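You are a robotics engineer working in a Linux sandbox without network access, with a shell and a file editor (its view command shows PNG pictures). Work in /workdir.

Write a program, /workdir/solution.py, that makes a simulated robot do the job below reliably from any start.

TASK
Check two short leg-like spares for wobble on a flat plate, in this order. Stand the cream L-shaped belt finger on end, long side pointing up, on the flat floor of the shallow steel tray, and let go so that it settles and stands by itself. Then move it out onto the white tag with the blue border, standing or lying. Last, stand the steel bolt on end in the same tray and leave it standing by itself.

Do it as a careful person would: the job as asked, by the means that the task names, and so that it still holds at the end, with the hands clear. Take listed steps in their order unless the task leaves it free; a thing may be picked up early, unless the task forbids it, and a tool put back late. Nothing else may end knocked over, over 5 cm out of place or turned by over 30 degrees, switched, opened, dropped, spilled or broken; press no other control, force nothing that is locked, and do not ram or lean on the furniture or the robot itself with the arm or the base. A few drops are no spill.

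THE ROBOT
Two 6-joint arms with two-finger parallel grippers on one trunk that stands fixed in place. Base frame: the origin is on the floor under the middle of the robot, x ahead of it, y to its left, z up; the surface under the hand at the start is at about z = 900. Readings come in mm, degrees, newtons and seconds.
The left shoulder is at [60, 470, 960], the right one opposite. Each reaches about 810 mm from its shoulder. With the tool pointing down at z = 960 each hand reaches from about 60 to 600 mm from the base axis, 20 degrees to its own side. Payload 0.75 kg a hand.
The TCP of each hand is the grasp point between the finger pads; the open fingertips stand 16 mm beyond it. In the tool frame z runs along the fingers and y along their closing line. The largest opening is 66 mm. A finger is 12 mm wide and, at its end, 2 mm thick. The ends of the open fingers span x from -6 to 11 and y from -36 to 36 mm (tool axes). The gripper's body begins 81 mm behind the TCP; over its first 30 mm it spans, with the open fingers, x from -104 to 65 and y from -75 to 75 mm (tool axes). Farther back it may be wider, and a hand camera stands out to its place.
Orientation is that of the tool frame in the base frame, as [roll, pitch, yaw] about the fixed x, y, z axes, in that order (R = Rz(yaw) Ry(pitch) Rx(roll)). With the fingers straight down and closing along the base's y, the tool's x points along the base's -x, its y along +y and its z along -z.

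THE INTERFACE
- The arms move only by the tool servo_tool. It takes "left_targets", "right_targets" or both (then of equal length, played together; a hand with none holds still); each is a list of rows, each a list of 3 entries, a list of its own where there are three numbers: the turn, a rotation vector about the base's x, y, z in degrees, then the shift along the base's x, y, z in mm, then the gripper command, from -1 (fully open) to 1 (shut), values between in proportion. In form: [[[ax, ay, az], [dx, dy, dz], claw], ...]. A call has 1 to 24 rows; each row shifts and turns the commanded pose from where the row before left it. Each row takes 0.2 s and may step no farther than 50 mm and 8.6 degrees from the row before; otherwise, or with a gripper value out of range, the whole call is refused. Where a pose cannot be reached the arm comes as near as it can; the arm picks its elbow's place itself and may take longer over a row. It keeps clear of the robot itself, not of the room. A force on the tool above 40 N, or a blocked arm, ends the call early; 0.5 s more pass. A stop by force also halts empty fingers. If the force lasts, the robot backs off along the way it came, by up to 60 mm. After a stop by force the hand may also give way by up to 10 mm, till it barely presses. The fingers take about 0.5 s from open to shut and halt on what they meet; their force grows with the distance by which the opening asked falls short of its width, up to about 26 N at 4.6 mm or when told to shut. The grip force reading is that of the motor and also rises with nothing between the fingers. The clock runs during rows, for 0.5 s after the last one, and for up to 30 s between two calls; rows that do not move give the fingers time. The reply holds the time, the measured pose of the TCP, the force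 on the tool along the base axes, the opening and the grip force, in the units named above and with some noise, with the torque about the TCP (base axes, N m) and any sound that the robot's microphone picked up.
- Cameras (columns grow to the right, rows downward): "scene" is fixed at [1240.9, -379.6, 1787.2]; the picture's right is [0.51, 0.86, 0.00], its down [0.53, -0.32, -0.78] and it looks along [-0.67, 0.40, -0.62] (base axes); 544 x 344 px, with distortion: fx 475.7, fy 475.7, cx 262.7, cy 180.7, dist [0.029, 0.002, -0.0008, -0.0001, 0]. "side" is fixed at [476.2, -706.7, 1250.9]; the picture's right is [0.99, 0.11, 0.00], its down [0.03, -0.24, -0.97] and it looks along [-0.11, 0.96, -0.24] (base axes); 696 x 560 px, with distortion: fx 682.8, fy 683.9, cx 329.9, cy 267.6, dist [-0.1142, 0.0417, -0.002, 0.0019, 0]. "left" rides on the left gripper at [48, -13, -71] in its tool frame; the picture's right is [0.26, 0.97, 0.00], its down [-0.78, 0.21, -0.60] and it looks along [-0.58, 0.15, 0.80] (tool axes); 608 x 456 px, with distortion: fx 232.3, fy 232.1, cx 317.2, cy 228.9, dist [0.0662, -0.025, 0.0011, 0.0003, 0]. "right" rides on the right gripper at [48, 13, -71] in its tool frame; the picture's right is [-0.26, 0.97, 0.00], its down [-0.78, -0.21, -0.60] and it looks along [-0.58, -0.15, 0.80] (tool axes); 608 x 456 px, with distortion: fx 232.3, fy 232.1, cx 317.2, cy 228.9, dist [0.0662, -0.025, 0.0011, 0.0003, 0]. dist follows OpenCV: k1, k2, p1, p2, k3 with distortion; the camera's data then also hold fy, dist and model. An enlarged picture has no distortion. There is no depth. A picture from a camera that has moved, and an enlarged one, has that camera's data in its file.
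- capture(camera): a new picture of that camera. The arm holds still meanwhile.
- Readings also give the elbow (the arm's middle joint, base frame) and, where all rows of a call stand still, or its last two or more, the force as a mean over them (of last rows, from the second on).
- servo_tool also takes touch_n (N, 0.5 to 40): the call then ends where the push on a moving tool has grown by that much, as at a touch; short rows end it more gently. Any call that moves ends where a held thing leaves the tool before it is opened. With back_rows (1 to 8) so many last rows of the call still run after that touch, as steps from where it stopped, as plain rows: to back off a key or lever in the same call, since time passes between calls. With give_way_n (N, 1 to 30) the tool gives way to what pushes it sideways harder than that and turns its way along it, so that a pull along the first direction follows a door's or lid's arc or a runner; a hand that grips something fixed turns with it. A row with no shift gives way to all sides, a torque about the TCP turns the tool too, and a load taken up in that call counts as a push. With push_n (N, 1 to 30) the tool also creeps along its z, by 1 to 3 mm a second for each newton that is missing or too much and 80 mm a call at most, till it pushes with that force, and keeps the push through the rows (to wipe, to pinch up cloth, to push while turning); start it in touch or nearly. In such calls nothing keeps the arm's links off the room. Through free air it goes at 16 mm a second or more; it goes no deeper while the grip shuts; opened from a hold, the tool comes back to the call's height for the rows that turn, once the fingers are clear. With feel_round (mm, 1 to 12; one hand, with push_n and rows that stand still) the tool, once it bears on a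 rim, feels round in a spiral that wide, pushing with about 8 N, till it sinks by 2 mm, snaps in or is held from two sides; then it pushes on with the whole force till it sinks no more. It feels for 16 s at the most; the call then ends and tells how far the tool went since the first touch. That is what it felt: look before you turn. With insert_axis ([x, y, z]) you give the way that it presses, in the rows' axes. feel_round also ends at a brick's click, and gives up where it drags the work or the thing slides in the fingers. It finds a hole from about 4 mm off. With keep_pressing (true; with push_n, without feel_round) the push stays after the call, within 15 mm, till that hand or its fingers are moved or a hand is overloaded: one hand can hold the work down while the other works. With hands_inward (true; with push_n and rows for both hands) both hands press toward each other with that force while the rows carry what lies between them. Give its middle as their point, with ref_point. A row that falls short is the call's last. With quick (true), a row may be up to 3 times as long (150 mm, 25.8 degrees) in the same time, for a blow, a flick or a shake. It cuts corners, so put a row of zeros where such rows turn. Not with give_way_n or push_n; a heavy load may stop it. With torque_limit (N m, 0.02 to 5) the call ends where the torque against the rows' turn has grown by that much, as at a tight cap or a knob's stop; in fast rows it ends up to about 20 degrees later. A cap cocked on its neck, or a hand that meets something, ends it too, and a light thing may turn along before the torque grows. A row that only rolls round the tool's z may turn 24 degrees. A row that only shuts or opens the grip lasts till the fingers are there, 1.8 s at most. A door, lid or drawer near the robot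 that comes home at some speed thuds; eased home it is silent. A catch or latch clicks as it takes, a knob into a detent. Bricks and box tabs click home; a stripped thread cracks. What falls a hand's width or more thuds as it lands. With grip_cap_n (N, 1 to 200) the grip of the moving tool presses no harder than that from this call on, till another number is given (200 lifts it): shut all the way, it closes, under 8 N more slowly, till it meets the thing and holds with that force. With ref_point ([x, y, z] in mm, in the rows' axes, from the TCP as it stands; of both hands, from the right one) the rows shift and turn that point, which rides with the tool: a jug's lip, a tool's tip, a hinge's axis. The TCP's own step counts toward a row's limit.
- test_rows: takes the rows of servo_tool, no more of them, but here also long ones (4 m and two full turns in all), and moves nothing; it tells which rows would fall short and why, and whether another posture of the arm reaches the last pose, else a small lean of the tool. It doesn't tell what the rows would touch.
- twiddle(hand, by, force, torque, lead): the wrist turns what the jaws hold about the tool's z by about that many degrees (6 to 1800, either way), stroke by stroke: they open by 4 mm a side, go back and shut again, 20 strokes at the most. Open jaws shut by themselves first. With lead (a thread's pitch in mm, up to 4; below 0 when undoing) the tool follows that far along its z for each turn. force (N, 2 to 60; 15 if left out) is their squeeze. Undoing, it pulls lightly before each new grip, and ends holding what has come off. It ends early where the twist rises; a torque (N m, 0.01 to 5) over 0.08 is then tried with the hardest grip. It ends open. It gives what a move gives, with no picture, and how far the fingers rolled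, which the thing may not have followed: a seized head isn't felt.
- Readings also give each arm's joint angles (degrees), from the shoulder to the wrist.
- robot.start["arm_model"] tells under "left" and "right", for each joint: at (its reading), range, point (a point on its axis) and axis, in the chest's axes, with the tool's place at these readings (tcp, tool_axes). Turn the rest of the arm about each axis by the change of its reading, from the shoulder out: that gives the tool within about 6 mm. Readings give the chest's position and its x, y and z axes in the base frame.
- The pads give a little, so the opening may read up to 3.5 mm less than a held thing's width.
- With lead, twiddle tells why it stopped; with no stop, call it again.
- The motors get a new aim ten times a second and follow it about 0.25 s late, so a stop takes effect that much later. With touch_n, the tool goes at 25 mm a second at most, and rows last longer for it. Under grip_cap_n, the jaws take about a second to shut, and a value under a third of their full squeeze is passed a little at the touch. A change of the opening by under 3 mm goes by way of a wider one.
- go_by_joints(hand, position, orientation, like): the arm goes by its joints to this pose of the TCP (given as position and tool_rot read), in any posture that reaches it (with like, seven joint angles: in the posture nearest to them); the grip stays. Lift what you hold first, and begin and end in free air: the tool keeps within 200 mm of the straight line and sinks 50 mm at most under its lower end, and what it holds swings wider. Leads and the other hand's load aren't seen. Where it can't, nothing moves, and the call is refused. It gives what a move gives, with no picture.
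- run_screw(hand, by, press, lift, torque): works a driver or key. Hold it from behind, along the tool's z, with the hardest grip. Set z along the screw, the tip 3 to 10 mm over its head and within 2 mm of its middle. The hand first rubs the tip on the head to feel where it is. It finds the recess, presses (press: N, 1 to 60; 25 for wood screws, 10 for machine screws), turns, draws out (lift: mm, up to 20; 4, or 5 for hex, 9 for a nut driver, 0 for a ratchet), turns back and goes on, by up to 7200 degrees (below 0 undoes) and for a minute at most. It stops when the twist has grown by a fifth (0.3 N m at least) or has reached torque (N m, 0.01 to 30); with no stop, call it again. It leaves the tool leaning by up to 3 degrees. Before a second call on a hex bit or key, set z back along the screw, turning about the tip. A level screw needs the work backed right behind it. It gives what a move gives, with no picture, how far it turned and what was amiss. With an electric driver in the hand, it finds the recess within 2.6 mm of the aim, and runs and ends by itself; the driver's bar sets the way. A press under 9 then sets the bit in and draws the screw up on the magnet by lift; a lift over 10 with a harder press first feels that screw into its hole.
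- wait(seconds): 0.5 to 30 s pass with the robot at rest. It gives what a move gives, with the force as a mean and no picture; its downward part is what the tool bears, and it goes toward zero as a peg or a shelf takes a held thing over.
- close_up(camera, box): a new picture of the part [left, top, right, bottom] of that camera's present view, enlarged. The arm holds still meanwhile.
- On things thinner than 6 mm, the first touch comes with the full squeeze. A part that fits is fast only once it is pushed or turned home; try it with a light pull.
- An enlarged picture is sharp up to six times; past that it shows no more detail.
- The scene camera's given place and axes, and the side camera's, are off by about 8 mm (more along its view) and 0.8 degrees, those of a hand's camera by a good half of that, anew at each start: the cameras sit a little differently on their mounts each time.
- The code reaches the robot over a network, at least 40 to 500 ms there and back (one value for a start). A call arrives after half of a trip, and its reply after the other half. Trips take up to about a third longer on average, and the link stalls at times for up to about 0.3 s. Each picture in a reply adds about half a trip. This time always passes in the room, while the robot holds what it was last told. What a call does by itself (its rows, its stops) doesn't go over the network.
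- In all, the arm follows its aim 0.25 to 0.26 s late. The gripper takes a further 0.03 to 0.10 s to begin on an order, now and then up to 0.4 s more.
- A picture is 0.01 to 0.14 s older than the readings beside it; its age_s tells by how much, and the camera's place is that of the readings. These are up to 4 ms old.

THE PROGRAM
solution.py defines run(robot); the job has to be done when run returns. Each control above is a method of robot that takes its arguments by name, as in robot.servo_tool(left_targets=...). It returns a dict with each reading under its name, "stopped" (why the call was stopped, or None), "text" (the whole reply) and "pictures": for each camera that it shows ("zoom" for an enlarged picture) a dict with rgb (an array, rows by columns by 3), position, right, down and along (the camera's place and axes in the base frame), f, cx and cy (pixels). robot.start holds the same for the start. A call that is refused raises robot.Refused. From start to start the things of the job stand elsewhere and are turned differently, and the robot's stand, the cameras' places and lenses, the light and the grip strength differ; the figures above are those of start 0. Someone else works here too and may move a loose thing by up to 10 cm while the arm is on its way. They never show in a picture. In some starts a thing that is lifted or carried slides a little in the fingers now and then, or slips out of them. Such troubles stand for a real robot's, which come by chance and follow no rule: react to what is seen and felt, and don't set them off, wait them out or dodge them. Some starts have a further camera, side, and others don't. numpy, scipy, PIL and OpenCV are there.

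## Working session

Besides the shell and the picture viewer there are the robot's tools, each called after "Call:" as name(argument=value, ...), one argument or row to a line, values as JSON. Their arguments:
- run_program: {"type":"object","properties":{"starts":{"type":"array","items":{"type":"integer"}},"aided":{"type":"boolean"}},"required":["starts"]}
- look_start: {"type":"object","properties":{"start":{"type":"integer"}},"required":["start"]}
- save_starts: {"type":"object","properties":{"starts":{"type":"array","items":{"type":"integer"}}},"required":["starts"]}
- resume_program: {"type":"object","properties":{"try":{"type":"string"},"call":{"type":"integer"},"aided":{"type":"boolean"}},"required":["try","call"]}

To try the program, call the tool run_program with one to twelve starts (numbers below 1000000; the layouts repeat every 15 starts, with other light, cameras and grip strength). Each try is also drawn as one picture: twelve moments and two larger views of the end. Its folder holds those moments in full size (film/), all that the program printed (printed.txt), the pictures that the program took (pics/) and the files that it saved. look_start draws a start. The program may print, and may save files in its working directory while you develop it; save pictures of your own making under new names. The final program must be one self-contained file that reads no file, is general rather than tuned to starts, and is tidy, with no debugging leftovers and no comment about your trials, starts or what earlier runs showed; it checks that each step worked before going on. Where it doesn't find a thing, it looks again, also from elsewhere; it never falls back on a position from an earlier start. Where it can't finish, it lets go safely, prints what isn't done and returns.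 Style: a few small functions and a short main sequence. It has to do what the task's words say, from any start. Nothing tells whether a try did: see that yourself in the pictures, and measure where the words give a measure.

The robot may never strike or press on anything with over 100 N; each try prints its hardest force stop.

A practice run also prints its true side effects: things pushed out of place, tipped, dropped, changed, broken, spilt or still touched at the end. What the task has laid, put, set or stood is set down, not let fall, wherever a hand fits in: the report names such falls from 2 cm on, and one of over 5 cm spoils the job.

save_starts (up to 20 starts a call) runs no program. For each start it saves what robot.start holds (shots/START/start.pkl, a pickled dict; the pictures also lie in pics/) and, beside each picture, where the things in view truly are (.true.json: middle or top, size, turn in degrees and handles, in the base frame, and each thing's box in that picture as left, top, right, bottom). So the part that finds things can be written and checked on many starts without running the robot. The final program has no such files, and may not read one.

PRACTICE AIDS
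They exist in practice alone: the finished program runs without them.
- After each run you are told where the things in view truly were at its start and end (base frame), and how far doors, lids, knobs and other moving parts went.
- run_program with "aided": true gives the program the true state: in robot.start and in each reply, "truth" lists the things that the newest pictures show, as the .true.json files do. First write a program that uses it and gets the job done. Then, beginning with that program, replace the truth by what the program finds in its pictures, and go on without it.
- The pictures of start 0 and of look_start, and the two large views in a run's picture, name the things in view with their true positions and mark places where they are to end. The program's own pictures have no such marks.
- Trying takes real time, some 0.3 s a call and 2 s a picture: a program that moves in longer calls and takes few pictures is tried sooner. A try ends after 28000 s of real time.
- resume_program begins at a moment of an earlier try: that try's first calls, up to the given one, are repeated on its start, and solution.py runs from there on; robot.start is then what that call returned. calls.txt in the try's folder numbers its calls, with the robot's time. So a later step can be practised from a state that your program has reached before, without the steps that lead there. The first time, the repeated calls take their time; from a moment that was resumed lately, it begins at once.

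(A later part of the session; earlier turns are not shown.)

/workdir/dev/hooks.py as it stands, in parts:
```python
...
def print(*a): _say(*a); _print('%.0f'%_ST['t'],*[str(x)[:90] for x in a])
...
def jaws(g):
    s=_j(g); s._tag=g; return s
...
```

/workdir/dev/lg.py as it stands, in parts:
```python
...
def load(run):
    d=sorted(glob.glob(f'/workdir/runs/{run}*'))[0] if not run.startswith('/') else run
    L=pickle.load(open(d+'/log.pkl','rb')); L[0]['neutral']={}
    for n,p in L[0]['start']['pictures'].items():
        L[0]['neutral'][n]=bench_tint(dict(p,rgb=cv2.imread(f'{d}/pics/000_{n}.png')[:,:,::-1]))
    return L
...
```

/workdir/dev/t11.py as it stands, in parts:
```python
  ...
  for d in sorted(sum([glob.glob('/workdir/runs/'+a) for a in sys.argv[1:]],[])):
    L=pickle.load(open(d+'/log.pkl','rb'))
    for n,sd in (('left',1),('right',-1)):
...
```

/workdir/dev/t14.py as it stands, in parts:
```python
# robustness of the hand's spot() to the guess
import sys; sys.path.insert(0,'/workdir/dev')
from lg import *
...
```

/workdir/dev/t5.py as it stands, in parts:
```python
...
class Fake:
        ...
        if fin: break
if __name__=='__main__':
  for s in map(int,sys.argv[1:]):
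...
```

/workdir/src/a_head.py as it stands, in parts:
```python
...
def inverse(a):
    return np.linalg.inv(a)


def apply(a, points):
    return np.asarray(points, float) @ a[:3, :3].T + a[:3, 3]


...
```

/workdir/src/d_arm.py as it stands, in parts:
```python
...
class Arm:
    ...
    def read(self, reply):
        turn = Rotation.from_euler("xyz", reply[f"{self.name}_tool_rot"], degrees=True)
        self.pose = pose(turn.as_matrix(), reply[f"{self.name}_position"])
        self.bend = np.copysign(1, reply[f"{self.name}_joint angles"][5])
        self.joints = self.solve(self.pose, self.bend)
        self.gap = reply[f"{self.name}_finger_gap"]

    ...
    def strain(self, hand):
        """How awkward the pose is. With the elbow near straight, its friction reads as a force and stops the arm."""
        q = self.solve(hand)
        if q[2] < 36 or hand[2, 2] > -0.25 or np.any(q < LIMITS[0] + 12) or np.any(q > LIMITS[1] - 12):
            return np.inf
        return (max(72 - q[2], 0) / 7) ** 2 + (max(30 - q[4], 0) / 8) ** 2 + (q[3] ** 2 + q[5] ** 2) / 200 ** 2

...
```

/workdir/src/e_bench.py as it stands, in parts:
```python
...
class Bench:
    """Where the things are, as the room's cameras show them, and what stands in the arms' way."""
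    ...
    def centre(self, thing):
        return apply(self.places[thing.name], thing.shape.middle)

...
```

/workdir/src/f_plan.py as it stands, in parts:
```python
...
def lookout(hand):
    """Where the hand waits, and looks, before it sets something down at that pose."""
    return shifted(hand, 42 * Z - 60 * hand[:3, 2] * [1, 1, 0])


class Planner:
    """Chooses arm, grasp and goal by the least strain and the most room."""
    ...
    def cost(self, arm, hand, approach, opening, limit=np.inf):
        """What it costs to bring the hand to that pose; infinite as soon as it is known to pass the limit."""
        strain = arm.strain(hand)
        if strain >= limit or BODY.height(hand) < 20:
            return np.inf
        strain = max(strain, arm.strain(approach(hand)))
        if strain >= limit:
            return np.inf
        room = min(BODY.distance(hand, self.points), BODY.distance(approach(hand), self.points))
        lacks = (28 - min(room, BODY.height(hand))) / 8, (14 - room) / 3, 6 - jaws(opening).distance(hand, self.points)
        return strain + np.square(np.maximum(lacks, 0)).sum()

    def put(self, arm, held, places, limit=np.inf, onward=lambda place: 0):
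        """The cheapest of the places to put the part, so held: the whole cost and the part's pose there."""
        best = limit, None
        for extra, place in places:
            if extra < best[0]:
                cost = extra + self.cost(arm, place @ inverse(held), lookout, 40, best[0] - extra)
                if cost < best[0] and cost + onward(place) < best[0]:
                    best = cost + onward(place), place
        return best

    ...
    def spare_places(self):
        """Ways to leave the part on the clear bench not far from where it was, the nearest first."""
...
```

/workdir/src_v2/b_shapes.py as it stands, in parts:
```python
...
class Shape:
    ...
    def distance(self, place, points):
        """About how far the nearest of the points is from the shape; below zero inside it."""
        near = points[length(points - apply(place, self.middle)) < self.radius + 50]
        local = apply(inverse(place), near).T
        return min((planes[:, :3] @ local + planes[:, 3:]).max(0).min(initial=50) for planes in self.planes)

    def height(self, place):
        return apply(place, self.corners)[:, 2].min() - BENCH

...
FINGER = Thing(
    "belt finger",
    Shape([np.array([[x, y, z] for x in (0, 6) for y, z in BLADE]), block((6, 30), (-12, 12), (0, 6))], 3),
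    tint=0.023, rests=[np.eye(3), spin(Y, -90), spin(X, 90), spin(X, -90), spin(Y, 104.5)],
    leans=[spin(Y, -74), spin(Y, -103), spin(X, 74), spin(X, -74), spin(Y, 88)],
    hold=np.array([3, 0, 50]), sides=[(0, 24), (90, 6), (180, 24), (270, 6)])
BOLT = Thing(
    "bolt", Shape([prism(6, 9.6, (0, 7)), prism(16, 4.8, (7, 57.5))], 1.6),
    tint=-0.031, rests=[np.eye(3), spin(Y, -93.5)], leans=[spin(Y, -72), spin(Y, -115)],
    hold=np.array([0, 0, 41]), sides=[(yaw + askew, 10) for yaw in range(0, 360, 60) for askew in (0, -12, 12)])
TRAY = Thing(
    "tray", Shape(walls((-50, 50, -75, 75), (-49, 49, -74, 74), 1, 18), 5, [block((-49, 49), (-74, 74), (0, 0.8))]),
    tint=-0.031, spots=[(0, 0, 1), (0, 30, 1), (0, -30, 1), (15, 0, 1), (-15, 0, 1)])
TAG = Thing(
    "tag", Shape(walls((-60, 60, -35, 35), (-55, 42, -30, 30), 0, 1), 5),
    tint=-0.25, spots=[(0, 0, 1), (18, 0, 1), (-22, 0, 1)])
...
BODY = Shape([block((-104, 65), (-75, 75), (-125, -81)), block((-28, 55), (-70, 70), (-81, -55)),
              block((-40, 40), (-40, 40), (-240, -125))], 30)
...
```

Call:
run_program(
  starts=[31,33,34,35,36,37,39,40,41,42,43,44],
)

```text
start 31: the program ran to its end; ended at 542 s after 223 calls; force stops 0; side effects: none; picture: runs/013_start31/film.png
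truly, at the start (base frame, mm): spare belt finger middle [412.0, -31.0, 915.0], turned 0.0 degrees; weighing tray inside top [440.0, 100.0, 901.0], turned 0.0 degrees; batch tag middle [610.0, 180.0, 901.0], turned -148.0 degrees; bolt middle [420.0, 250.0, 909.0], turned 0.0 degrees; weighing tray middle [440.0, 100.0, 909.0], turned 0.0 degrees; marker pen middle [380.0, -230.0, 909.0], turned 0.0 degrees; plate group middle [625.0, 330.0, 983.0], turned 0.0 degrees; plate group middle [625.0, 405.0, 983.0], turned 0.0 degrees; plate group middle [625.0, 480.0, 983.0], turned 0.0 degrees; gauge jaw middle [610.0, -194.0, 952.0], slid to 0.0 (shut 27.0, open 0.0); torn plate group middle [625.0, 555.0, 983.0], turned 0.0 degrees; top bench drawer middle [461.0, 540.0, 753.0], slid to 0.0 (shut 0.0, open 380.0); setting block middle [570.0, -355.0, 950.0], turned 0.0 degrees
truly, at the end (base frame, mm): spare belt finger middle [609.0, 177.0, 950.0], turned -100.0 degrees; weighing tray inside top [440.0, 100.0, 901.0], turned 0.0 degrees; batch tag middle [610.0, 180.0, 901.0], turned -148.0 degrees; bolt middle [437.0, 99.0, 929.0], turned -152.0 degrees; bench scale tare button middle [552.0, -601.0, 956.0], slid to -0.0 (shut 0.0, open 2.0); marker pen middle [380.0, -230.0, 909.0], turned 0.0 degrees
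truly, parts that move: gauge jaw slides from 27 (shut) to 0 (open) mm: 0 at the start, 0 to 0 on the way, 0 at the end; top bench drawer slides from 0 (shut) to 380 (open) mm: 0 at the start, 0 to 0 on the way, 0 at the end; test button slides from 0 (shut) to 4 (open) mm: -0 at the start, -0 to -0 on the way, -0 at the end; bench scale tare button slides from 0 (shut) to 2 (open) mm: -0 at the start, -0 to -0 on the way, -0 at the end
80 Setback: the belt finger is not seen in the hand.
95 Setback: the belt finger is not seen in the hand.
358 Setback: the bolt is not where it was seen.
533 Done.

start 33: the program ran to its end; ended at 394 s after 160 calls; force stops 0; side effects: none; picture: runs/013_start33/film.png
truly, at the start (base frame, mm): spare belt finger middle [462.0, -231.0, 915.0], turned 0.0 degrees; weighing tray inside top [490.0, -100.0, 901.0], turned 0.0 degrees; batch tag middle [635.0, -190.0, 901.0], turned -59.0 degrees; bolt middle [470.0, 50.0, 909.0], turned 0.0 degrees; marker pen middle [430.0, -430.0, 909.0], turned 0.0 degrees; weighing tray middle [490.0, -100.0, 909.0], turned 0.0 degrees; gauge jaw middle [660.0, -394.0, 952.0], slid to 0.0 (shut 27.0, open 0.0); plate group middle [675.0, 130.0, 983.0], turned 0.0 degrees; plate group middle [675.0, 205.0, 983.0], turned 0.0 degrees
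truly, at the end (base frame, mm): spare belt finger middle [639.0, -194.0, 950.0], turned -94.0 degrees; weighing tray inside top [490.0, -100.0, 901.0], turned 0.0 degrees; batch tag middle [635.0, -190.0, 901.0], turned -59.0 degrees; bolt middle [490.0, -106.0, 929.0], turned -173.0 degrees; marker pen middle [430.0, -430.0, 909.0], turned 0.0 degrees
truly, parts that move: gauge jaw slides from 27 (shut) to 0 (open) mm: 0 at the start, 0 to 0 on the way, 0 at the end; test button slides from 0 (shut) to 4 (open) mm: -0 at the start, -0 to -0 on the way, -0 at the end; tester power switch turns from 0 (shut) to 60 (open) degrees: 0 at the start, 0 to 0 on the way, 0 at the end; front test probe slides from 0 (shut) to 3 (open) mm: -0 at the start, -0 to -0 on the way, -0 at the end; probe arm turns from 0 (shut) to 100 (open) degrees: 100 at the start, 100 to 100 on the way, 100 at the end; top bench drawer slides from 0 (shut) to 380 (open) mm: 0 at the start, 0 to 0 on the way, 0 at the end; middle bench drawer slides from 0 (shut) to 380 (open) mm: 0 at the start, 0 to 0 on the way, 0 at the end
382 Done.

start 34: the program ran to its end; ended at 502 s after 210 calls; force stops 0; side effects: none; picture: runs/013_start34/film.png
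truly, at the start (base frame, mm): spare belt finger middle [412.0, -31.0, 915.0], turned 0.0 degrees; weighing tray inside top [440.0, 100.0, 901.0], turned 0.0 degrees; batch tag middle [682.0, 197.0, 901.0], turned -180.0 degrees; bolt middle [420.0, 250.0, 909.0], turned 0.0 degrees; weighing tray middle [440.0, 100.0, 909.0], turned 0.0 degrees; marker pen middle [380.0, -230.0, 909.0], turned 0.0 degrees; gauge jaw middle [610.0, -194.0, 952.0], slid to 0.0 (shut 27.0, open 0.0); plate group middle [625.0, 330.0, 983.0], turned 0.0 degrees; plate group middle [625.0, 405.0, 983.0], turned 0.0 degrees
truly, at the end (base frame, mm): spare belt finger middle [659.0, 195.0, 950.0], turned 29.0 degrees; weighing tray inside top [440.0, 100.0, 901.0], turned 0.0 degrees; batch tag middle [684.0, 197.0, 901.0], turned -180.0 degrees; bolt middle [435.0, 99.0, 929.0], turned -157.0 degrees; bench scale tare button middle [552.0, -601.0, 956.0], slid to -0.0 (shut 0.0, open 2.0); marker pen middle [380.0, -230.0, 909.0], turned 0.0 degrees
truly, parts that move: gauge jaw slides from 27 (shut) to 0 (open) mm: 0 at the start, 0 to 0 on the way, 0 at the end; bench scale tare button slides from 0 (shut) to 2 (open) mm: -0 at the start, -0 to -0 on the way, -0 at the end; test button slides from 0 (shut) to 4 (open) mm: -0 at the start, -0 to -0 on the way, -0 at the end; tester power switch turns from 0 (shut) to 60 (open) degrees: 0 at the start, 0 to 0 on the way, 0 at the end; top bench drawer slides from 0 (shut) to 380 (open) mm: 0 at the start, 0 to 0 on the way, 0 at the end; middle bench drawer slides from 0 (shut) to 380 (open) mm: 0 at the start, 0 to 0 on the way, 0 at the end
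221 Setback: the belt finger is not where it was seen.
290 Setback: the belt finger is not upright in the hand.
491 Done.

start 35: the program ran to its end; ended at 437 s after 186 calls; force stops 0; side effects: none; picture: runs/013_start35/film.png
truly, at the start (base frame, mm): spare belt finger middle [412.0, -281.0, 915.0], turned 0.0 degrees; weighing tray inside top [440.0, -150.0, 901.0], turned 0.0 degrees; batch tag middle [543.0, -106.0, 901.0], turned -85.0 degrees; bolt middle [420.0, 0.0, 909.0], turned 0.0 degrees; weighing tray middle [440.0, -150.0, 909.0], turned 0.0 degrees; marker pen middle [380.0, -480.0, 909.0], turned 0.0 degrees; plate group middle [625.0, 80.0, 983.0], turned 0.0 degrees; plate group middle [625.0, 155.0, 983.0], turned 0.0 degrees; gauge jaw middle [610.0, -444.0, 952.0], slid to 0.0 (shut 27.0, open 0.0); plate group middle [625.0, 230.0, 983.0], turned 0.0 degrees; torn plate group middle [625.0, 305.0, 983.0], turned 0.0 degrees; top bench drawer middle [461.0, 290.0, 753.0], slid to 0.0 (shut 0.0, open 380.0); setting block middle [570.0, -605.0, 950.0], turned 0.0 degrees
truly, at the end (base frame, mm): spare belt finger middle [545.0, -108.0, 950.0], turned -60.0 degrees; weighing tray inside top [440.0, -150.0, 901.0], turned 0.0 degrees; batch tag middle [543.0, -106.0, 901.0], turned -85.0 degrees; bolt middle [366.0, 53.0, 909.0], turned 102.0 degrees; marker pen middle [380.0, -480.0, 909.0], turned 0.0 degrees; rubber stamp middle [542.0, 580.0, 939.0], turned 90.0 degrees; setting block middle [570.0, -605.0, 950.0], turned 0.0 degrees
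truly, parts that move: gauge jaw slides from 27 (shut) to 0 (open) mm: 0 at the start, 0 to 0 on the way, 0 at the end; top bench drawer slides from 0 (shut) to 380 (open) mm: 0 at the start, 0 to 0 on the way, 0 at the end; middle bench drawer slides from 0 (shut) to 380 (open) mm: 0 at the start, 0 to 0 on the way, 0 at the end
188 Setback: the belt finger is not upright in the hand.
272 Setback: there is no safe way to set the bolt down.
278 Setback: there is no safe way to set the bolt down.
284 Setback: there is no safe way to set the bolt down.
288 Setback: there is no safe way to set the bolt down.
293 Setback: there is no safe way to set the bolt down.
298 Setback: there is no safe way to set the bolt down.
303 Setback: there is no safe way to set the bolt down.
308 Setback: there is no safe way to set the bolt down.
313 Setback: there is no safe way to set the bolt down.
317 Setback: there is no safe way to set the bolt down.
434 Not done: putting the bolt on the tray.

start 36: the program ran to its end; ended at 356 s after 166 calls; force stops 0; side effects: none; picture: runs/013_start36/film.png
truly, at the start (base frame, mm): spare belt finger middle [412.0, -281.0, 915.0], turned 0.0 degrees; weighing tray inside top [440.0, -150.0, 901.0], turned 0.0 degrees; batch tag middle [619.0, -160.0, 901.0], turned -55.0 degrees; bolt middle [420.0, 0.0, 909.0], turned 0.0 degrees; weighing tray middle [440.0, -150.0, 909.0], turned 0.0 degrees; marker pen middle [380.0, -480.0, 909.0], turned 0.0 degrees; plate group middle [625.0, 80.0, 983.0], turned 0.0 degrees; plate group middle [625.0, 155.0, 983.0], turned 0.0 degrees; gauge jaw middle [610.0, -444.0, 952.0], slid to 0.0 (shut 27.0, open 0.0); plate group middle [625.0, 230.0, 983.0], turned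 0.0 degrees; torn plate group middle [625.0, 305.0, 983.0], turned 0.0 degrees; top bench drawer middle [461.0, 290.0, 753.0], slid to 0.0 (shut 0.0, open 380.0)
truly, at the end (base frame, mm): spare belt finger middle [620.0, -162.0, 950.0], turned -50.0 degrees; weighing tray inside top [440.0, -150.0, 901.0], turned 0.0 degrees; batch tag middle [619.0, -160.0, 901.0], turned -55.0 degrees; bolt middle [427.0, -12.0, 909.0], turned -2.0 degrees; marker pen middle [380.0, -480.0, 909.0], turned 0.0 degrees; rubber stamp middle [542.0, 580.0, 939.0], turned 90.0 degrees; setting block middle [570.0, -605.0, 950.0], turned 0.0 degrees
truly, parts that move: gauge jaw slides from 27 (shut) to 0 (open) mm: 0 at the start, 0 to 0 on the way, 0 at the end; top bench drawer slides from 0 (shut) to 380 (open) mm: 0 at the start, 0 to 0 on the way, 0 at the end; middle bench drawer slides from 0 (shut) to 380 (open) mm: 0 at the start, 0 to 0 on the way, 0 at the end
217 Setback: there is no safe way to set the bolt down.
223 Setback: there is no safe way to set the bolt down.
228 Setback: there is no safe way to set the bolt down.
234 Setback: there is no safe way to set the bolt down.
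239 Setback: there is no safe way to set the bolt down.
243 Setback: there is no safe way to set the bolt down.
250 Setback: there is no safe way to set the bolt down.
255 Setback: there is no safe way to set the bolt down.
260 Setback: there is no safe way to set the bolt down.
264 Setback: there is no safe way to set the bolt down.
326 Setback: there is no safe way to set the bolt down.
353 Not done: putting the bolt on the tray.

start 37: the program ran to its end; ended at 479 s after 209 calls; force stops 0; side effects: none; picture: runs/013_start37/film.png
truly, at the start (base frame, mm): spare belt finger middle [412.0, -31.0, 915.0], turned 0.0 degrees; weighing tray inside top [440.0, 100.0, 901.0], turned 0.0 degrees; batch tag middle [630.0, 110.0, 901.0], turned -63.0 degrees; bolt middle [420.0, 250.0, 909.0], turned 0.0 degrees; plate group middle [625.0, 330.0, 983.0], turned 0.0 degrees; marker pen middle [380.0, -230.0, 909.0], turned 0.0 degrees; plate group middle [625.0, 405.0, 983.0], turned 0.0 degrees; weighing tray middle [440.0, 100.0, 909.0], turned 0.0 degrees; plate group middle [625.0, 480.0, 983.0], turned 0.0 degrees; torn plate group middle [625.0, 555.0, 983.0], turned 0.0 degrees; gauge jaw middle [610.0, -194.0, 952.0], slid to 0.0 (shut 27.0, open 0.0); top bench drawer middle [461.0, 540.0, 753.0], slid to 0.0 (shut 0.0, open 380.0); setting block middle [570.0, -355.0, 950.0], turned 0.0 degrees
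truly, at the end (base frame, mm): spare belt finger middle [623.0, 125.0, 950.0], turned -121.0 degrees; weighing tray inside top [440.0, 100.0, 901.0], turned 0.0 degrees; batch tag middle [630.0, 110.0, 901.0], turned -63.0 degrees; bolt middle [442.0, 99.0, 929.0], turned -154.0 degrees; bench scale tare button middle [552.0, -601.0, 956.0], slid to -0.0 (shut 0.0, open 2.0)
truly, parts that move: gauge jaw slides from 27 (shut) to 0 (open) mm: 0 at the start, 0 to 0 on the way, 0 at the end; top bench drawer slides from 0 (shut) to 380 (open) mm: 0 at the start, 0 to 0 on the way, 0 at the end; test button slides from 0 (shut) to 4 (open) mm: -0 at the start, -0 to -0 on the way, -0 at the end; middle bench drawer slides from 0 (shut) to 380 (open) mm: 0 at the start, 0 to 0 on the way, 0 at the end; bench scale tare button slides from 0 (shut) to 2 (open) mm: -0 at the start, -0 to -0 on the way, -0 at the end
56 Setback: the belt finger is not where it was seen.
105 Setback: the left arm was stopped: stopped in row 2 (left hand): the held thing left the t
368 Setback: the left arm was stopped: stopped in row 2 (left hand): the held thing left the t
469 Done.

start 39: the program ran to its end; ended at 386 s after 161 calls; force stops 0; side effects: none; picture: runs/013_start39/film.png
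truly, at the start (base frame, mm): spare belt finger middle [412.0, -31.0, 915.0], turned 0.0 degrees; weighing tray inside top [440.0, 100.0, 901.0], turned 0.0 degrees; batch tag middle [609.0, 181.0, 901.0], turned 24.0 degrees; bolt middle [420.0, 250.0, 909.0], turned 0.0 degrees; weighing tray middle [440.0, 100.0, 909.0], turned 0.0 degrees; marker pen middle [380.0, -230.0, 909.0], turned 0.0 degrees; plate group middle [625.0, 330.0, 983.0], turned 0.0 degrees; plate group middle [625.0, 405.0, 983.0], turned 0.0 degrees; gauge jaw middle [610.0, -194.0, 952.0], slid to 0.0 (shut 27.0, open 0.0); plate group middle [625.0, 480.0, 983.0], turned 0.0 degrees; torn plate group middle [625.0, 555.0, 983.0], turned 0.0 degrees; setting block middle [570.0, -355.0, 950.0], turned 0.0 degrees
truly, at the end (base frame, mm): spare belt finger middle [608.0, 182.0, 950.0], turned -101.0 degrees; weighing tray inside top [440.0, 100.0, 901.0], turned 0.0 degrees; batch tag middle [609.0, 181.0, 901.0], turned 24.0 degrees; bolt middle [440.0, 99.0, 929.0], turned -154.0 degrees; bench scale tare button middle [552.0, -601.0, 956.0], slid to -0.0 (shut 0.0, open 2.0); marker pen middle [380.0, -230.0, 909.0], turned 0.0 degrees
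truly, parts that move: gauge jaw slides from 27 (shut) to 0 (open) mm: 0 at the start, 0 to 0 on the way, 0 at the end; bench scale tare button slides from 0 (shut) to 2 (open) mm: -0 at the start, -0 to -0 on the way, -0 at the end; test button slides from 0 (shut) to 4 (open) mm: -0 at the start, -0 to -0 on the way, -0 at the end; top bench drawer slides from 0 (shut) to 380 (open) mm: 0 at the start, 0 to 0 on the way, 0 at the end
64 Setback: the belt finger is not where it was seen.
375 Done.

start 40: the program ran to its end; ended at 494 s after 194 calls; force stops 0; side effects: none; picture: runs/013_start40/film.png
truly, at the start (base frame, mm): spare belt finger middle [412.0, -231.0, 915.0], turned 0.0 degrees; weighing tray inside top [440.0, -100.0, 901.0], turned 0.0 degrees; batch tag middle [679.0, -175.0, 901.0], turned 146.0 degrees; bolt middle [420.0, 50.0, 909.0], turned 0.0 degrees; weighing tray middle [440.0, -100.0, 909.0], turned 0.0 degrees; marker pen middle [380.0, -430.0, 909.0], turned 0.0 degrees; plate group middle [625.0, 130.0, 983.0], turned 0.0 degrees; plate group middle [625.0, 205.0, 983.0], turned 0.0 degrees; gauge jaw middle [610.0, -394.0, 952.0], slid to 0.0 (shut 27.0, open 0.0); plate group middle [625.0, 280.0, 983.0], turned 0.0 degrees; setting block middle [570.0, -555.0, 950.0], turned 0.0 degrees
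truly, at the end (base frame, mm): spare belt finger middle [669.0, -170.0, 950.0], turned -180.0 degrees; weighing tray inside top [440.0, -100.0, 901.0], turned 0.0 degrees; batch tag middle [680.0, -175.0, 901.0], turned 146.0 degrees; bolt middle [442.0, -99.0, 929.0], turned -173.0 degrees; marker pen middle [380.0, -430.0, 909.0], turned 0.0 degrees; setting block middle [570.0, -555.0, 950.0], turned 0.0 degrees; rubber stamp middle [542.0, 630.0, 939.0], turned 90.0 degrees
truly, parts that move: gauge jaw slides from 27 (shut) to 0 (open) mm: 0 at the start, 0 to 0 on the way, 0 at the end; test button slides from 0 (shut) to 4 (open) mm: -0 at the start, -0 to -0 on the way, -0 at the end; tester power switch turns from 0 (shut) to 60 (open) degrees: 0 at the start, 0 to 0 on the way, 0 at the end; probe arm turns from 0 (shut) to 100 (open) degrees: 100 at the start, 100 to 100 on the way, 100 at the end; top bench drawer slides from 0 (shut) to 380 (open) mm: 0 at the start, 0 to 0 on the way, 0 at the end; middle bench drawer slides from 0 (shut) to 380 (open) mm: 0 at the start, 0 to 0 on the way, 0 at the end
184 Setback: the belt finger is not upright in the hand.
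267 Setback: the left arm was stopped: stopped in row 1 (left hand): the held thing left the t
440 Setback: the tray is not where it was seen.
483 Done.

start 41: the program ran to its end; ended at 479 s after 203 calls; force stops 0; side effects: none; picture: runs/013_start41/film.png
truly, at the start (base frame, mm): spare belt finger middle [412.0, -31.0, 915.0], turned 0.0 degrees; weighing tray inside top [440.0, 100.0, 901.0], turned 0.0 degrees; batch tag middle [640.0, 170.0, 901.0], turned 94.0 degrees; bolt middle [420.0, 250.0, 909.0], turned 0.0 degrees; marker pen middle [380.0, -230.0, 909.0], turned 0.0 degrees; weighing tray middle [440.0, 100.0, 909.0], turned 0.0 degrees; plate group middle [625.0, 330.0, 983.0], turned 0.0 degrees; gauge jaw middle [610.0, -194.0, 952.0], slid to 0.0 (shut 27.0, open 0.0); plate group middle [625.0, 405.0, 983.0], turned 0.0 degrees; plate group middle [625.0, 480.0, 983.0], turned 0.0 degrees; setting block middle [570.0, -355.0, 950.0], turned 0.0 degrees
truly, at the end (base frame, mm): spare belt finger middle [642.0, 173.0, 950.0], turned -91.0 degrees; weighing tray inside top [440.0, 100.0, 901.0], turned 0.0 degrees; batch tag middle [640.0, 170.0, 901.0], turned 94.0 degrees; bolt middle [441.0, 98.0, 929.0], turned -155.0 degrees; bench scale tare button middle [552.0, -601.0, 956.0], slid to -0.0 (shut 0.0, open 2.0); marker pen middle [380.0, -230.0, 909.0], turned 0.0 degrees
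truly, parts that move: gauge jaw slides from 27 (shut) to 0 (open) mm: 0 at the start, 0 to 0 on the way, 0 at the end; bench scale tare button slides from 0 (shut) to 2 (open) mm: -0 at the start, -0 to -0 on the way, -0 at the end; test button slides from 0 (shut) to 4 (open) mm: -0 at the start, -0 to -0 on the way, -0 at the end; tester power switch turns from 0 (shut) to 60 (open) degrees: 0 at the start, 0 to 0 on the way, 0 at the end; top bench drawer slides from 0 (shut) to 380 (open) mm: 0 at the start, 0 to 0 on the way, 0 at the end; middle bench drawer slides from 0 (shut) to 380 (open) mm: 0 at the start, 0 to 0 on the way, 0 at the end
130 Setback: the belt finger is not where it was seen.
468 Done.

start 42: the program ran to its end; ended at 737 s after 304 calls; force stops 1, the hardest at 50 N; side effects: none; picture: runs/013_start42/film.png
truly, at the start (base frame, mm): spare belt finger middle [412.0, -231.0, 915.0], turned 0.0 degrees; weighing tray inside top [440.0, -100.0, 901.0], turned 0.0 degrees; batch tag middle [580.0, -58.0, 901.0], turned -145.0 degrees; bolt middle [420.0, 50.0, 909.0], turned 0.0 degrees; weighing tray middle [440.0, -100.0, 909.0], turned 0.0 degrees; marker pen middle [380.0, -430.0, 909.0], turned 0.0 degrees; gauge jaw middle [610.0, -394.0, 952.0], slid to 0.0 (shut 27.0, open 0.0); plate group middle [625.0, 130.0, 983.0], turned 0.0 degrees; plate group middle [625.0, 205.0, 983.0], turned 0.0 degrees; setting block middle [570.0, -555.0, 950.0], turned 0.0 degrees; plate group middle [625.0, 280.0, 983.0], turned 0.0 degrees
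truly, at the end (base frame, mm): spare belt finger middle [581.0, -60.0, 950.0], turned -70.0 degrees; weighing tray inside top [460.0, -103.0, 901.0], turned 3.0 degrees; batch tag middle [580.0, -58.0, 901.0], turned -145.0 degrees; bolt middle [460.0, -105.0, 929.0], turned 53.0 degrees; marker pen middle [380.0, -430.0, 909.0], turned 0.0 degrees; rubber stamp middle [542.0, 630.0, 939.0], turned 90.0 degrees; setting block middle [570.0, -555.0, 950.0], turned 0.0 degrees
truly, parts that move: gauge jaw slides from 27 (shut) to 0 (open) mm: 0 at the start, 0 to 0 on the way, 0 at the end; test button slides from 0 (shut) to 4 (open) mm: -0 at the start, -0 to -0 on the way, -0 at the end; tester power switch turns from 0 (shut) to 60 (open) degrees: 0 at the start, 0 to 0 on the way, 0 at the end; top bench drawer slides from 0 (shut) to 380 (open) mm: 0 at the start, 0 to 0 on the way, 0 at the end; middle bench drawer slides from 0 (shut) to 380 (open) mm: 0 at the start, 0 to 0 on the way, 0 at the end
256 Setback: the left arm was stopped: stopped in row 1 (left hand): the held thing left the t
443 Setback: nothing was felt underneath.
482 Setback: the right arm was stopped: stopped in row 3 (right hand): the force on the tool p
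487 Setback: there is no safe way to set the bolt down.
492 Setback: there is no safe way to set the bolt down.
496 Setback: there is no safe way to set the bolt down.
501 Setback: there is no safe way to set the bolt down.
505 Setback: there is no safe way to set the bolt down.
510 Setback: there is no safe way to set the bolt down.
704 Setback: the bolt is not upright in the hand.
725 Done.

start 43: the program ran to its end; ended at 429 s after 186 calls; force stops 0; side effects: none; picture: runs/013_start43/film.png
truly, at the start (base frame, mm): spare belt finger middle [412.0, -31.0, 915.0], turned 0.0 degrees; weighing tray inside top [440.0, 100.0, 901.0], turned 0.0 degrees; batch tag middle [669.0, 197.0, 901.0], turned -83.0 degrees; bolt middle [420.0, 250.0, 909.0], turned 0.0 degrees; weighing tray middle [440.0, 100.0, 909.0], turned 0.0 degrees; bench scale tare button middle [552.0, -601.0, 956.0], slid to -0.0 (shut 0.0, open 2.0); marker pen middle [380.0, -230.0, 909.0], turned 0.0 degrees; setting block middle [570.0, -355.0, 950.0], turned 0.0 degrees; plate group middle [625.0, 330.0, 983.0], turned 0.0 degrees; bench scale middle [640.0, -540.0, 927.0], turned -90.0 degrees; plate group middle [625.0, 405.0, 983.0], turned 0.0 degrees; spray bottle middle [630.0, -710.0, 1035.0], turned 180.0 degrees; spray bottle trigger middle [667.0, -710.0, 1125.0], turned to -0.0 degrees (shut 0.0, open 20.0)
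truly, at the end (base frame, mm): spare belt finger middle [671.0, 194.0, 950.0], turned 77.0 degrees; weighing tray inside top [440.0, 100.0, 901.0], turned 0.0 degrees; batch tag middle [670.0, 197.0, 901.0], turned -83.0 degrees; bolt middle [440.0, 99.0, 929.0], turned -156.0 degrees; bench scale tare button middle [552.0, -601.0, 956.0], slid to -0.0 (shut 0.0, open 2.0); marker pen middle [380.0, -230.0, 909.0], turned 0.0 degrees
truly, parts that move: bench scale tare button slides from 0 (shut) to 2 (open) mm: -0 at the start, -0 to -0 on the way, -0 at the end; spray bottle trigger turns from 0 (shut) to 20 (open) degrees: -0 at the start, -0 to -0 on the way, -0 at the end; gauge jaw slides from 27 (shut) to 0 (open) mm: 0 at the start, 0 to 0 on the way, 0 at the end; test button slides from 0 (shut) to 4 (open) mm: -0 at the start, -0 to -0 on the way, -0 at the end; tester power switch turns from 0 (shut) to 60 (open) degrees: 0 at the start, 0 to 0 on the way, 0 at the end; top bench drawer slides from 0 (shut) to 380 (open) mm: 0 at the start, 0 to 0 on the way, 0 at the end; front test probe slides from 0 (shut) to 3 (open) mm: -0 at the start, -0 to -0 on the way, -0 at the end; middle bench drawer slides from 0 (shut) to 380 (open) mm: 0 at the start, 0 to 0 on the way, 0 at the end
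418 Done.

start 44: the program ran to its end; ended at 644 s after 246 calls; force stops 0; side effects: none; picture: runs/013_start44/film.png
truly, at the start (base frame, mm): spare belt finger middle [412.0, -231.0, 915.0], turned 0.0 degrees; weighing tray inside top [440.0, -100.0, 901.0], turned 0.0 degrees; batch tag middle [597.0, -75.0, 901.0], turned -87.0 degrees; bolt middle [420.0, 50.0, 909.0], turned 0.0 degrees; marker pen middle [380.0, -430.0, 909.0], turned 0.0 degrees; weighing tray middle [440.0, -100.0, 909.0], turned 0.0 degrees; gauge jaw middle [610.0, -394.0, 952.0], slid to 0.0 (shut 27.0, open 0.0); plate group middle [625.0, 130.0, 983.0], turned 0.0 degrees; plate group middle [625.0, 205.0, 983.0], turned 0.0 degrees; setting block middle [570.0, -555.0, 950.0], turned 0.0 degrees; plate group middle [625.0, 280.0, 983.0], turned 0.0 degrees
truly, at the end (base frame, mm): spare belt finger middle [596.0, -73.0, 950.0], turned -69.0 degrees; weighing tray inside top [440.0, -100.0, 901.0], turned 0.0 degrees; batch tag middle [597.0, -75.0, 901.0], turned -87.0 degrees; bolt middle [423.0, -101.0, 929.0], turned 164.0 degrees; marker pen middle [380.0, -430.0, 909.0], turned 0.0 degrees; setting block middle [570.0, -555.0, 950.0], turned 0.0 degrees
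truly, parts that move: gauge jaw slides from 27 (shut) to 0 (open) mm: 0 at the start, 0 to 0 on the way, 0 at the end; test button slides from 0 (shut) to 4 (open) mm: -0 at the start, -0 to -0 on the way, -0 at the end; tester power switch turns from 0 (shut) to 60 (open) degrees: 0 at the start, 0 to 0 on the way, 0 at the end; bench scale tare button slides from 0 (shut) to 2 (open) mm: -0 at the start, -0 to -0 on the way, -0 at the end; top bench drawer slides from 0 (shut) to 380 (open) mm: 0 at the start, 0 to 0 on the way, 0 at the end; middle bench drawer slides from 0 (shut) to 380 (open) mm: 0 at the start, 0 to 0 on the way, 0 at the end
216 Setback: the bolt is not where it was seen.
279 Setback: the bolt is not seen in the hand.
306 Setback: the bolt is not seen in the hand.
484 Setback: the bolt is not upright in the hand.
633 Done.
```

```bash
cd /workdir; cat > dev/tr.sh <<'EOF'
#!/bin/bash
# tr.sh run from to : brief trace
awk -v a=$2 -v b=$3 '{t=substr($0,2,5)+0} t>=a&&t<=b' /workdir/runs/$1*/trace.txt | sed -E 's/ +/ /g; s/\[ /[/g; s/ [0-9.]+s$//' | cut -c1-${4:-150}
EOF
chmod +x dev/tr.sh; dev/tr.sh 013_start36 190 224 | grep -v FOUND; echo; dev/tr.sh 013_start35 245 275 | grep -v FOUND;  echo; dev/tr.sh 013_start35 330 440 | grep -E "PICK|GOAL|held|Setb"; ls runs/013_start35
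```

```text
[199.8] travel left [370.5 10.7 975.5] err [4. 3.1 -0. ] [-0.3 -0. 0.2] q [-68.7 29.9 72.2 41.4 67.5 -83. ]
[201.1] glide [365.8 10.4 973.6] err [-0.7 2.8 -1.9] [0.5 0.5 0. ]
[201.1] fit #129 bolt reach 45 0.71 0.71 0.71 [387.2 -9.7 911.9] z[1. 0.05 -0.08] x[0.08 0.07 0.99]
[201.1] spot bolt moved [3.1 -16.6 2.7] [-3.5 0.3 1.9]
[204.7] glide [395.2 -9.7 947.9] err [-0.4 -1.4 0.1] [-0.2 -0. -0.3]
[204.7] fit #132 bolt reach 12 0.61 0.61 0.61 [387.1 -8.9 910.2] z[1. 0.05 -0.08] x[0.07 0.06 1. ]
[204.7] spot bolt moved [-0.1 0.5 -1.5] [-3.2 -0. 2. ]
[208.1] glide [417.7 -8.3 930.1] err [-0.6 -1.6 0.3] [-0.1 -0.2 0.2]
[212.2] touch [419.1 -11.4 918.5] above lowest 13.7
[213.2] grip 0 gap 8.4 [419.4 -11.9 918.3]
[217.0] glide [422.3 -12.1 952.2] err [2.9 -0.2 1.9] [-0.4 -0.6 0. ]
[217.0] fit #140 bolt reach 8 0.51 0.51 0.51 [389.3 -14.4 943.8] z[1. 0.05 -0.07] x[0.06 0.05 1. ]
[217.0] held [1.6 0.1 13.5] pitch 135.9 side 0.0 gap 8.4
[217.0] Setback: there is no safe way to set the bolt down.
[220.1] glide [422. -11.9 952.5] err [0. 0. 0.] [0. 0. 0.]
[220.1] fit #144 bolt reach 8 0.52 0.52 0.52 [389.2 -14.1 944. ] z[1. 0.03 -0.07] x[0.06 0.04 1. ]
[220.1] held [1.7 -0.3 13.7] pitch 136.1 side -0.7 gap 8.4
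[222.6] Setback: there is no safe way to set the bolt down.

[253.5] travel left [375.5 -9.3 973.8] err [5.8 4.4 -1.3] [-0.2 0.6 0.2] q [-69.1 35.3 63.3 40.6 71.5 -80.6]
[254.9] glide [368.6 -11.7 973.8] err [-1.1 2. -1.3] [0.6 -0. 0.2]
[254.9] fit #153 bolt reach 45 0.51 0.51 0.51 [395.3 1.8 904.1] z[1. -0. -0.07] x[0.07 0.02 1. ]
[254.9] spot bolt moved [7.5 13.2 -4.9] [-1.8 0.4 -1.6]
[258.8] glide [403.4 -1.8 941.6] err [-0.1 -2.1 1.6] [-0.4 -0.2 -0.1]
[258.8] fit #156 bolt reach 12 0.49 0.49 0.49 [390.6 1.5 908.7] z[1. 0.01 -0.09] x[0.09 -0.01 1. ]
[258.8] spot bolt moved [-4.7 0.5 4.2] [0.1 1.2 -1. ]
[262.4] glide [421. 2.4 926.2] err [-1.1 0.7 -1.6] [-0.4 0.6 -0.2]
[266.9] touch [422.9 -1.7 916.6] above lowest 13.8
[268.1] grip 0 gap 8.3 [423.6 -0.4 916.5]
[272.1] glide [425.9 -0.4 954.9] err [2.3 0. 6.4] [-0.2 -0.5 0.2]
[272.1] fit #164 bolt reach 8 0.51 0.50 0.50 [393.6 -0.3 946.8] z[1. 0. -0.08] x[0.08 -0.05 1. ]
[272.1] held [0.8 0.1 14.2] pitch 135.2 side -0.3 gap 8.3
[272.1] Setback: there is no safe way to set the bolt down.

[344.5] PICK bolt right pitch 135 hand [424.5 -15.7 918.6] z[0.66 0.02 -0.75] x[-0.75 -0. -0.66]
[384.4] held [4.7 -0.1 11.5] pitch 135.7 side 0.5 gap 8.2
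[384.4] GOAL False [373. 16.6 908.7] z[-0.26 0.96 -0.06] x[-0.02 0.06 1. ] cost 1.0
[406.0] held [5.1 -0.1 11.2] pitch 133.1 side -0.8 gap 8.3
[410.3] held [5.2 0. 11.2] pitch 133.1 side -0.8 gap 8.3
[418.2] held [5.2 0. 11.2] pitch 134.3 side -0.7 gap 8.3
calls.txt
film
film.png
log.pkl
pics
printed.txt
solution.py
trace.txt
```

```bash
cd /workdir; cat > dev/t15.py <<'EOF'
# replay the planner from a log: t15.py run time
import sys; sys.path.insert(0,'/workdir/dev')
from t5 import *
TH={t.name:t for t in (FINGER,BOLT,TRAY,TAG)}
def replan(run,t,nth=0):
    L=pickle.load(open(sorted(glob.glob(f'/workdir/runs/{run}*'))[0]+'/log.pkl','rb'))
    m=[e for e in L if e['kind']=='map'][0]; e=[e for e in L if e['kind']=='plan' and e['t']>=t][nth]
    b=Bench(Fake(L[0]['start'])); b.places=e['places']; b.clutter=m['clutter']+e['offset']; b.front=e['front']; b.offset=e['offset']
    for a,h in zip(b.arms,e['held']):
        if h is not None: a.part,a.held=TH[e['part']],h
    return b,Planner(b,TH[e['part']],TH[e['site']]),e
if __name__=='__main__':
    b,p,e=replan(sys.argv[1],float(sys.argv[2])); print(e['t'],b.front,b.offset,b.centre(p.part),b.centre(TRAY))
    sp=p.spare_places(); print(sorted({tuple(apply(pl,p.part.shape.middle)[:2].round().astype(int).tolist()) for e,pl in sp}))
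    a=[a for a in b.arms if a.part][0]; print(a.held)
    hs=[pl@inverse(a.held) for e,pl in sp]
    print(min(a.strain(h) for h in hs),min(max(a.strain(h),a.strain(lookout(h))) for h in hs),max(BODY.height(h) for h in hs if a.strain(h)<np.inf), sorted(set(np.round([h[2,2] for h in hs],2))))
EOF
python3 dev/t15.py 013_start36 216; python3 dev/t15.py 013_start35 271
```

```text
217.0 311.926632118731 [3.4 0.5 0. ] [414.3   8.3 906.9] [ 436.9 -147.2  910.6]
[(354, -22), (354, 8), (354, 38), (354, 68), (354, 98), (354, 128), (354, 158), (354, 188), (384, -22), (384, 8), (384, 38), (384, 68), (384, 98), (384, 128), (384, 158), (384, 188), (414, -22), (414, 8), (414, 38), (414, 68), (414, 98), (414, 128), (414, 158), (414, 188), (444, -22), (444, 8), (444, 38), (444, 68), (444, 98), (444, 128), (444, 158), (444, 188), (474, -22), (474, 8), (474, 38), (474, 68), (474, 98), (474, 128), (504, -22), (504, 8), (504, 38), (504, 68), (534, -172), (534, -142), (534, -112), (534, -52), (534, -22), (534, 8), (534, 38), (564, -112), (564, -82), (564, -52), (564, -22), (564, 8), (594, -82), (594, -52), (594, -22), (594, 8)]
[[ -0.7   0.   -0.7  30.1]
 [ -0.   -1.    0.    0. ]
 [ -0.7   0.    0.7 -16. ]
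 [  0.    0.    0.    1. ]]
0.026064444904243585 0.02805189172281552 17.897410204528455 [np.float64(-0.74), np.float64(0.72)]
272.1 316.19751658971904 [  0.1 -19.6   0. ] [416.5 -11.4 906.9] [ 441.2 -161.9  910.1]
[(356, -41), (356, -11), (356, 19), (356, 49), (356, 79), (356, 109), (356, 139), (356, 169), (386, -11), (386, 19), (386, 49), (386, 79), (386, 109), (386, 139), (386, 169), (416, -11), (416, 19), (416, 49), (446, -11), (446, 19), (446, 49), (476, -11), (476, 19), (506, -41), (506, -11), (506, 19), (536, -41), (536, -11), (536, 19), (566, -191), (566, -41), (566, -11), (596, -191), (596, -161), (596, -71), (596, -41), (596, -11)]
[[ -0.7   0.   -0.7  29.8]
 [ -0.   -1.   -0.    0.2]
 [ -0.7   0.    0.7 -14.9]
 [  0.    0.    0.    1. ]]
0.028924217006766884 0.030057436325713744 18.847867739021012 [np.float64(-0.75), np.float64(0.71)]
```

```bash
cd /workdir; python3 - <<'EOF'
s=open('src/f_plan.py').read()
a=s.index("        strain = arm.strain(hand)\n"); b=s.index("    def put(")
s=s[:a]+'''        strain, height = arm.strain(hand), BODY.height(hand)
        if strain >= limit or height < 10:
            return np.inf
        strain = max(strain, arm.strain(approach(hand)))
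        if strain >= limit:
            return np.inf
        room = min(BODY.distance(hand, self.points), BODY.distance(approach(hand), self.points), height)
        lacks = (28 - room) / 8, (14 - room) / 3, (20 - height) / 2, 6 - jaws(opening).distance(hand, self.points)
        return strain + np.square(np.maximum(lacks, 0)).sum()

'''+s[b:]
open('src/f_plan.py','w').write(s)
EOF
dev/tr.sh 013_start42 245 490 | grep -v -E "FOUND|travel|fit .* tray reach 30"
```

```text
[255.7] Setback: the left arm was stopped: stopped in row 1 (left hand): the held thing left the tool; the commanded pose is now the measured one.
[258.1] grip 4 gap 4.0 [411.1 67.8 949.8]
[259.3] grip 24 gap 24.0 [411. 67.8 949.8]
[262.6] glide [400.6 73.1 1032.5] err [-1.3 0.1 8.4] [-0.6 -0.4 0.2]
[270.9] fit #158 bolt reach 30 0.61 0.60 0.60 [410.2 84.2 900.5] z[0.45 -0.89 -0.06] x[0.04 -0.04 1. ]
[270.9] fit #160 bolt reach 30 0.56 0.56 0.51 [408.7 84.1 898.8] z[0.45 -0.89 -0.05] x[0.04 -0.04 1. ]
[270.9] PICK bolt left pitch 120 hand [433.3 53. 918.8] z[0.19 -0.41 -0.89] x[-0.41 0.79 -0.45]
[292.2] glide [418.2 84. 990.5] err [-1. 0.2 4.8] [-0.4 -0.4 0. ]
[292.2] fit #166 bolt reach 45 0.62 0.62 0.62 [410.9 100.2 911.4] z[0.4 -0.91 -0.08] x[0.04 -0.07 1. ]
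[292.2] spot bolt moved [-7.3 14.7 2. ] [1.5 -0.1 -2.8]
[296.4] glide [419.2 81.7 947.9] err [0.3 -0.2 -3.8] [0.4 0.3 0. ]
[296.4] fit #169 bolt reach 12 0.57 0.57 0.57 [410. 100.1 912.2] z[0.4 -0.91 -0.08] x[0.03 -0.07 1. ]
[296.4] spot bolt moved [-0.4 0.2 1. ] [1.9 -0.7 -2.8]
[301.0] glide [423.7 65.3 931.8] err [-0.9 -1.8 0.5] [-0.2 0.5 0.2]
[307.4] touch [425.3 62.4 921. ] above lowest 14.7
[308.5] grip 0 gap 8.3 [425.7 62.6 920.9]
[310.9] glide [424.3 64.9 952.5] err [-1.4 2.3 -0.4] [0.7 0.2 -0.1]
[310.9] fit #178 bolt reach 8 0.60 0.60 0.60 [407.9 102.3 943.5] z[0.4 -0.91 -0.09] x[0.03 -0.08 1. ]
[310.9] held [5.6 0.1 11.3] pitch 121.4 side -0.4 gap 8.3
[310.9] GOAL False [388.5 80.5 908.7] z[-0.71 -0.71 -0.06] x[-0.04 -0.04 1. ] cost 1.2
[326.8] glide [380.5 71. 957.6] err [0.7 -0.6 -3.2] [0.3 0.9 0.1]
[326.8] fit #183 bolt reach 8 0.67 0.67 0.67 [408.9 100.4 947.9] z[-0.7 -0.71 -0.06] x[-0.02 -0.07 1. ]
[326.8] held [5.7 0. 10.7] pitch 121.6 side 0.2 gap 8.3
[330.5] glide [360.6 50.2 953.9] err [1.2 -1.5 3.6] [-0.6 -0.2 0.4]
[330.5] fit #186 bolt reach 8 0.68 0.68 0.68 [389.5 78.8 943.3] z[-0.7 -0.71 -0.04] x[-0.04 -0.02 1. ]
[330.5] held [5.6 0. 11. ] pitch 120.8 side -0.1 gap 8.3
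[337.5] glide [362.6 51.2 930.5] err [3.1 -0.5 2. ] [-0.2 -1.1 -0. ]
[341.8] touch [363.7 51.6 920.9] above lowest 22.4
[341.8] fit #193 bolt reach 8 0.64 0.64 0.64 [392.9 80.8 912.6] z[-0.7 -0.71 -0.09] x[-0.08 -0.05 1. ]
[341.8] held [5.8 -0. 10.4] pitch 121.7 side 0.3 gap 8.3
[345.1] grip 12 gap 12.5 [364.7 51.8 920.9]
[346.2] grip 32 gap 32.0 [365.8 51.4 921.2]
[349.6] glide [384.4 80.7 989.1] err [-2.7 3.2 0.9] [0.7 0.1 -0.4]
[358.7] fit #202 bolt reach 30 0.58 0.58 0.58 [399.9 67.4 908.9] z[-0.68 -0.73 -0.09] x[-0.07 -0.05 1. ]
[358.7] PICK bolt right pitch 60 hand [366.7 31.6 916.5] z[0.4 0.41 -0.82] x[0.56 0.6 0.57]
[380.9] glide [367.3 30.1 991.1] err [0.6 -1.5 -0.4] [-0.2 0.1 -0.4]
[380.9] fit #209 bolt reach 45 0.71 0.71 0.71 [397.4 71.3 900. ] z[-0.68 -0.73 -0.03] x[-0.03 -0.02 1. ]
[380.9] spot bolt moved [-3.1 3.7 -8.2] [-1.9 2.4 0.4]
[384.7] glide [363. 36.5 945.7] err [-0.6 1.3 1.7] [0.2 0. 0.1]
[384.7] fit #212 bolt reach 12 0.76 0.76 0.76 [399.9 74.3 897.4] z[-0.68 -0.73 -0.05] x[-0.01 -0.06 1. ]
[384.7] spot bolt moved [2.5 3.1 -3.8] [0.3 3.2 0.6]
[388.3] glide [366.1 38. 916. ] err [-0.7 -0.1 0. ] [0.2 0.1 -0. ]
[392.6] touch [367.2 40.1 910.3] above lowest 19.3
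[393.7] grip 0 gap 8.3 [367.5 39.4 909.7]
[396.1] glide [366.6 37.9 941.1] err [-0.9 -1.5 -0.6] [-0.6 0.6 -0.5]
[396.1] fit #219 bolt reach 8 0.67 0.67 0.67 [398.8 73.6 930. ] z[-0.69 -0.73 -0.05] x[-0.01 -0.06 1. ]
[396.1] held [-1.2 -0.5 14.9] pitch 60.2 side -0.4 gap 8.3
[396.1] GOAL True [447.1 -111.5 901. ] z[0. 0. 1.] x[-0.98 0.17 0. ] cost 0.4
[419.0] glide [382. -98.1 987.4] err [-0.8 0.4 -3. ] [-0.6 0.8 -0.4]
[419.0] fit #226 bolt reach 8 0.49 0.49 0.49 [394.8 -101.8 939.7] z[-0. 0.02 1. ] x[-0.99 0.17 -0.01]
[419.0] fit #228 bolt reach 32 0.55 0.55 0.55 [394.7 -101.9 939.6] z[0. 0.01 1. ] x[-0.98 0.18 0. ]
[419.0] held [-0.9 -0.6 14.9] pitch 59.6 side -0.3 gap 8.3
[419.0] fit #230 tray reach 50 0.68 0.68 0.68 [449.5 -114.5 902.9] z[-0. 0.03 1. ] x[-1. 0.04 -0. ]
[419.0] spot tray moved [2.3 -2.9 1.1] [-0.6 -0.4 -3.3]
[426.6] glide [436.4 -108.7 980.3] err [-1.3 1.8 -1.8] [0.3 0.6 0.7]
[426.6] fit #233 bolt reach 8 0.45 0.45 0.45 [447.8 -112.3 932.2] z[0.02 0.01 1. ] x[-0.98 0.21 0.02]
[426.6] fit #235 bolt reach 33 0.48 0.48 0.47 [484.6 -124.6 926.4] z[-0.74 0.26 0.63] x[-0.61 0.13 -0.78]
[426.6] held [14. -0.7 30.9] pitch 6.9 side 4.1 gap 8.2
[438.4] glide [460.2 -118.8 986.2] err [-0.2 -0.6 1. ] [-0.6 0.1 -0.6]
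[442.6] Setback: nothing was felt underneath.
[447.8] glide [460.9 -119.6 994.3] err [0. -1.4 -4.1] [-0.6 0.7 0.1]
[447.8] fit #244 bolt reach 6 0.29 0.29 0.29 [452.3 -118.1 924.8] z[0.03 0.03 1. ] x[-0.97 0.23 0.02]
[447.8] fit #246 bolt reach 26 0.48 0.48 0.47 [451.5 -118.1 915.7] z[-0.19 0.09 0.98] x[-0.95 0.22 -0.2 ]
[447.8] held [21.5 -0.7 36.6] pitch -6.3 side 5.2 gap 8.3
[447.8] GOAL True [448.6 -113.3 901. ] z[0. 0. 1.] x[0.17 0.98 0. ] cost 0.9
[461.8] glide [432.8 -143.5 1019. ] err [-1.9 -0.4 1.1] [-0.2 0. 0. ]
[461.8] fit #252 bolt reach 6 0.41 0.41 0.41 [440.2 -119.2 945.3] z[0. 0.01 1. ] x[0.15 0.99 -0.01]
[461.8] fit #254 bolt reach 26 0.72 0.72 0.70 [426. -168.1 975.8] z[0.24 0.82 0.52] x[0.16 0.5 -0.85]
[461.8] held [7. -0.7 22.7] pitch -64.9 side 7.2 gap 8.3
[461.8] fit #256 tray reach 50 0.70 0.70 0.70 [437.4 -109.3 896.3] z[0.03 0.03 1. ] x[-1. -0.01 0.03]
[461.8] spot tray moved [-11. 4. -5.6] [-0.2 1.7 -0.4]
[476.8] glide [433.7 -134.7 967.4] err [-0.5 -1.3 -4. ] [-0.4 0.7 -0.1]
[476.8] fit #260 bolt reach 7 0.66 0.65 0.64 [435.5 -110.6 920.8] z[0.06 -0.01 1. ] x[0.19 0.98 0. ]
[476.8] held [4.9 -1.2 24. ] pitch -65.3 side 8.2 gap 8.3
[482.5] Setback: the right arm was stopped: stopped in row 3 (right hand): the force on the tool passed its limit at 50 N (the readings are from after
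[487.1] glide [438.9 -135. 983.3] err [2.9 -0.6 11.9] [0.3 -1.3 -0.6]
[487.1] fit #268 bolt reach 7 0.70 0.68 0.68 [443.4 -102.8 939.1] z[0. -0.18 0.98] x[0.2 0.96 0.18]
[487.1] held [6.1 -1.3 24.6] pitch -56.8 side 9.6 gap 8.3
[487.1] Setback: there is no safe way to set the bolt down.
```

```bash
cd /workdir; python3 dev/lg.py 013_start42 219 226 233 235 244 246 254 260 268
```

```text
(no output)
```

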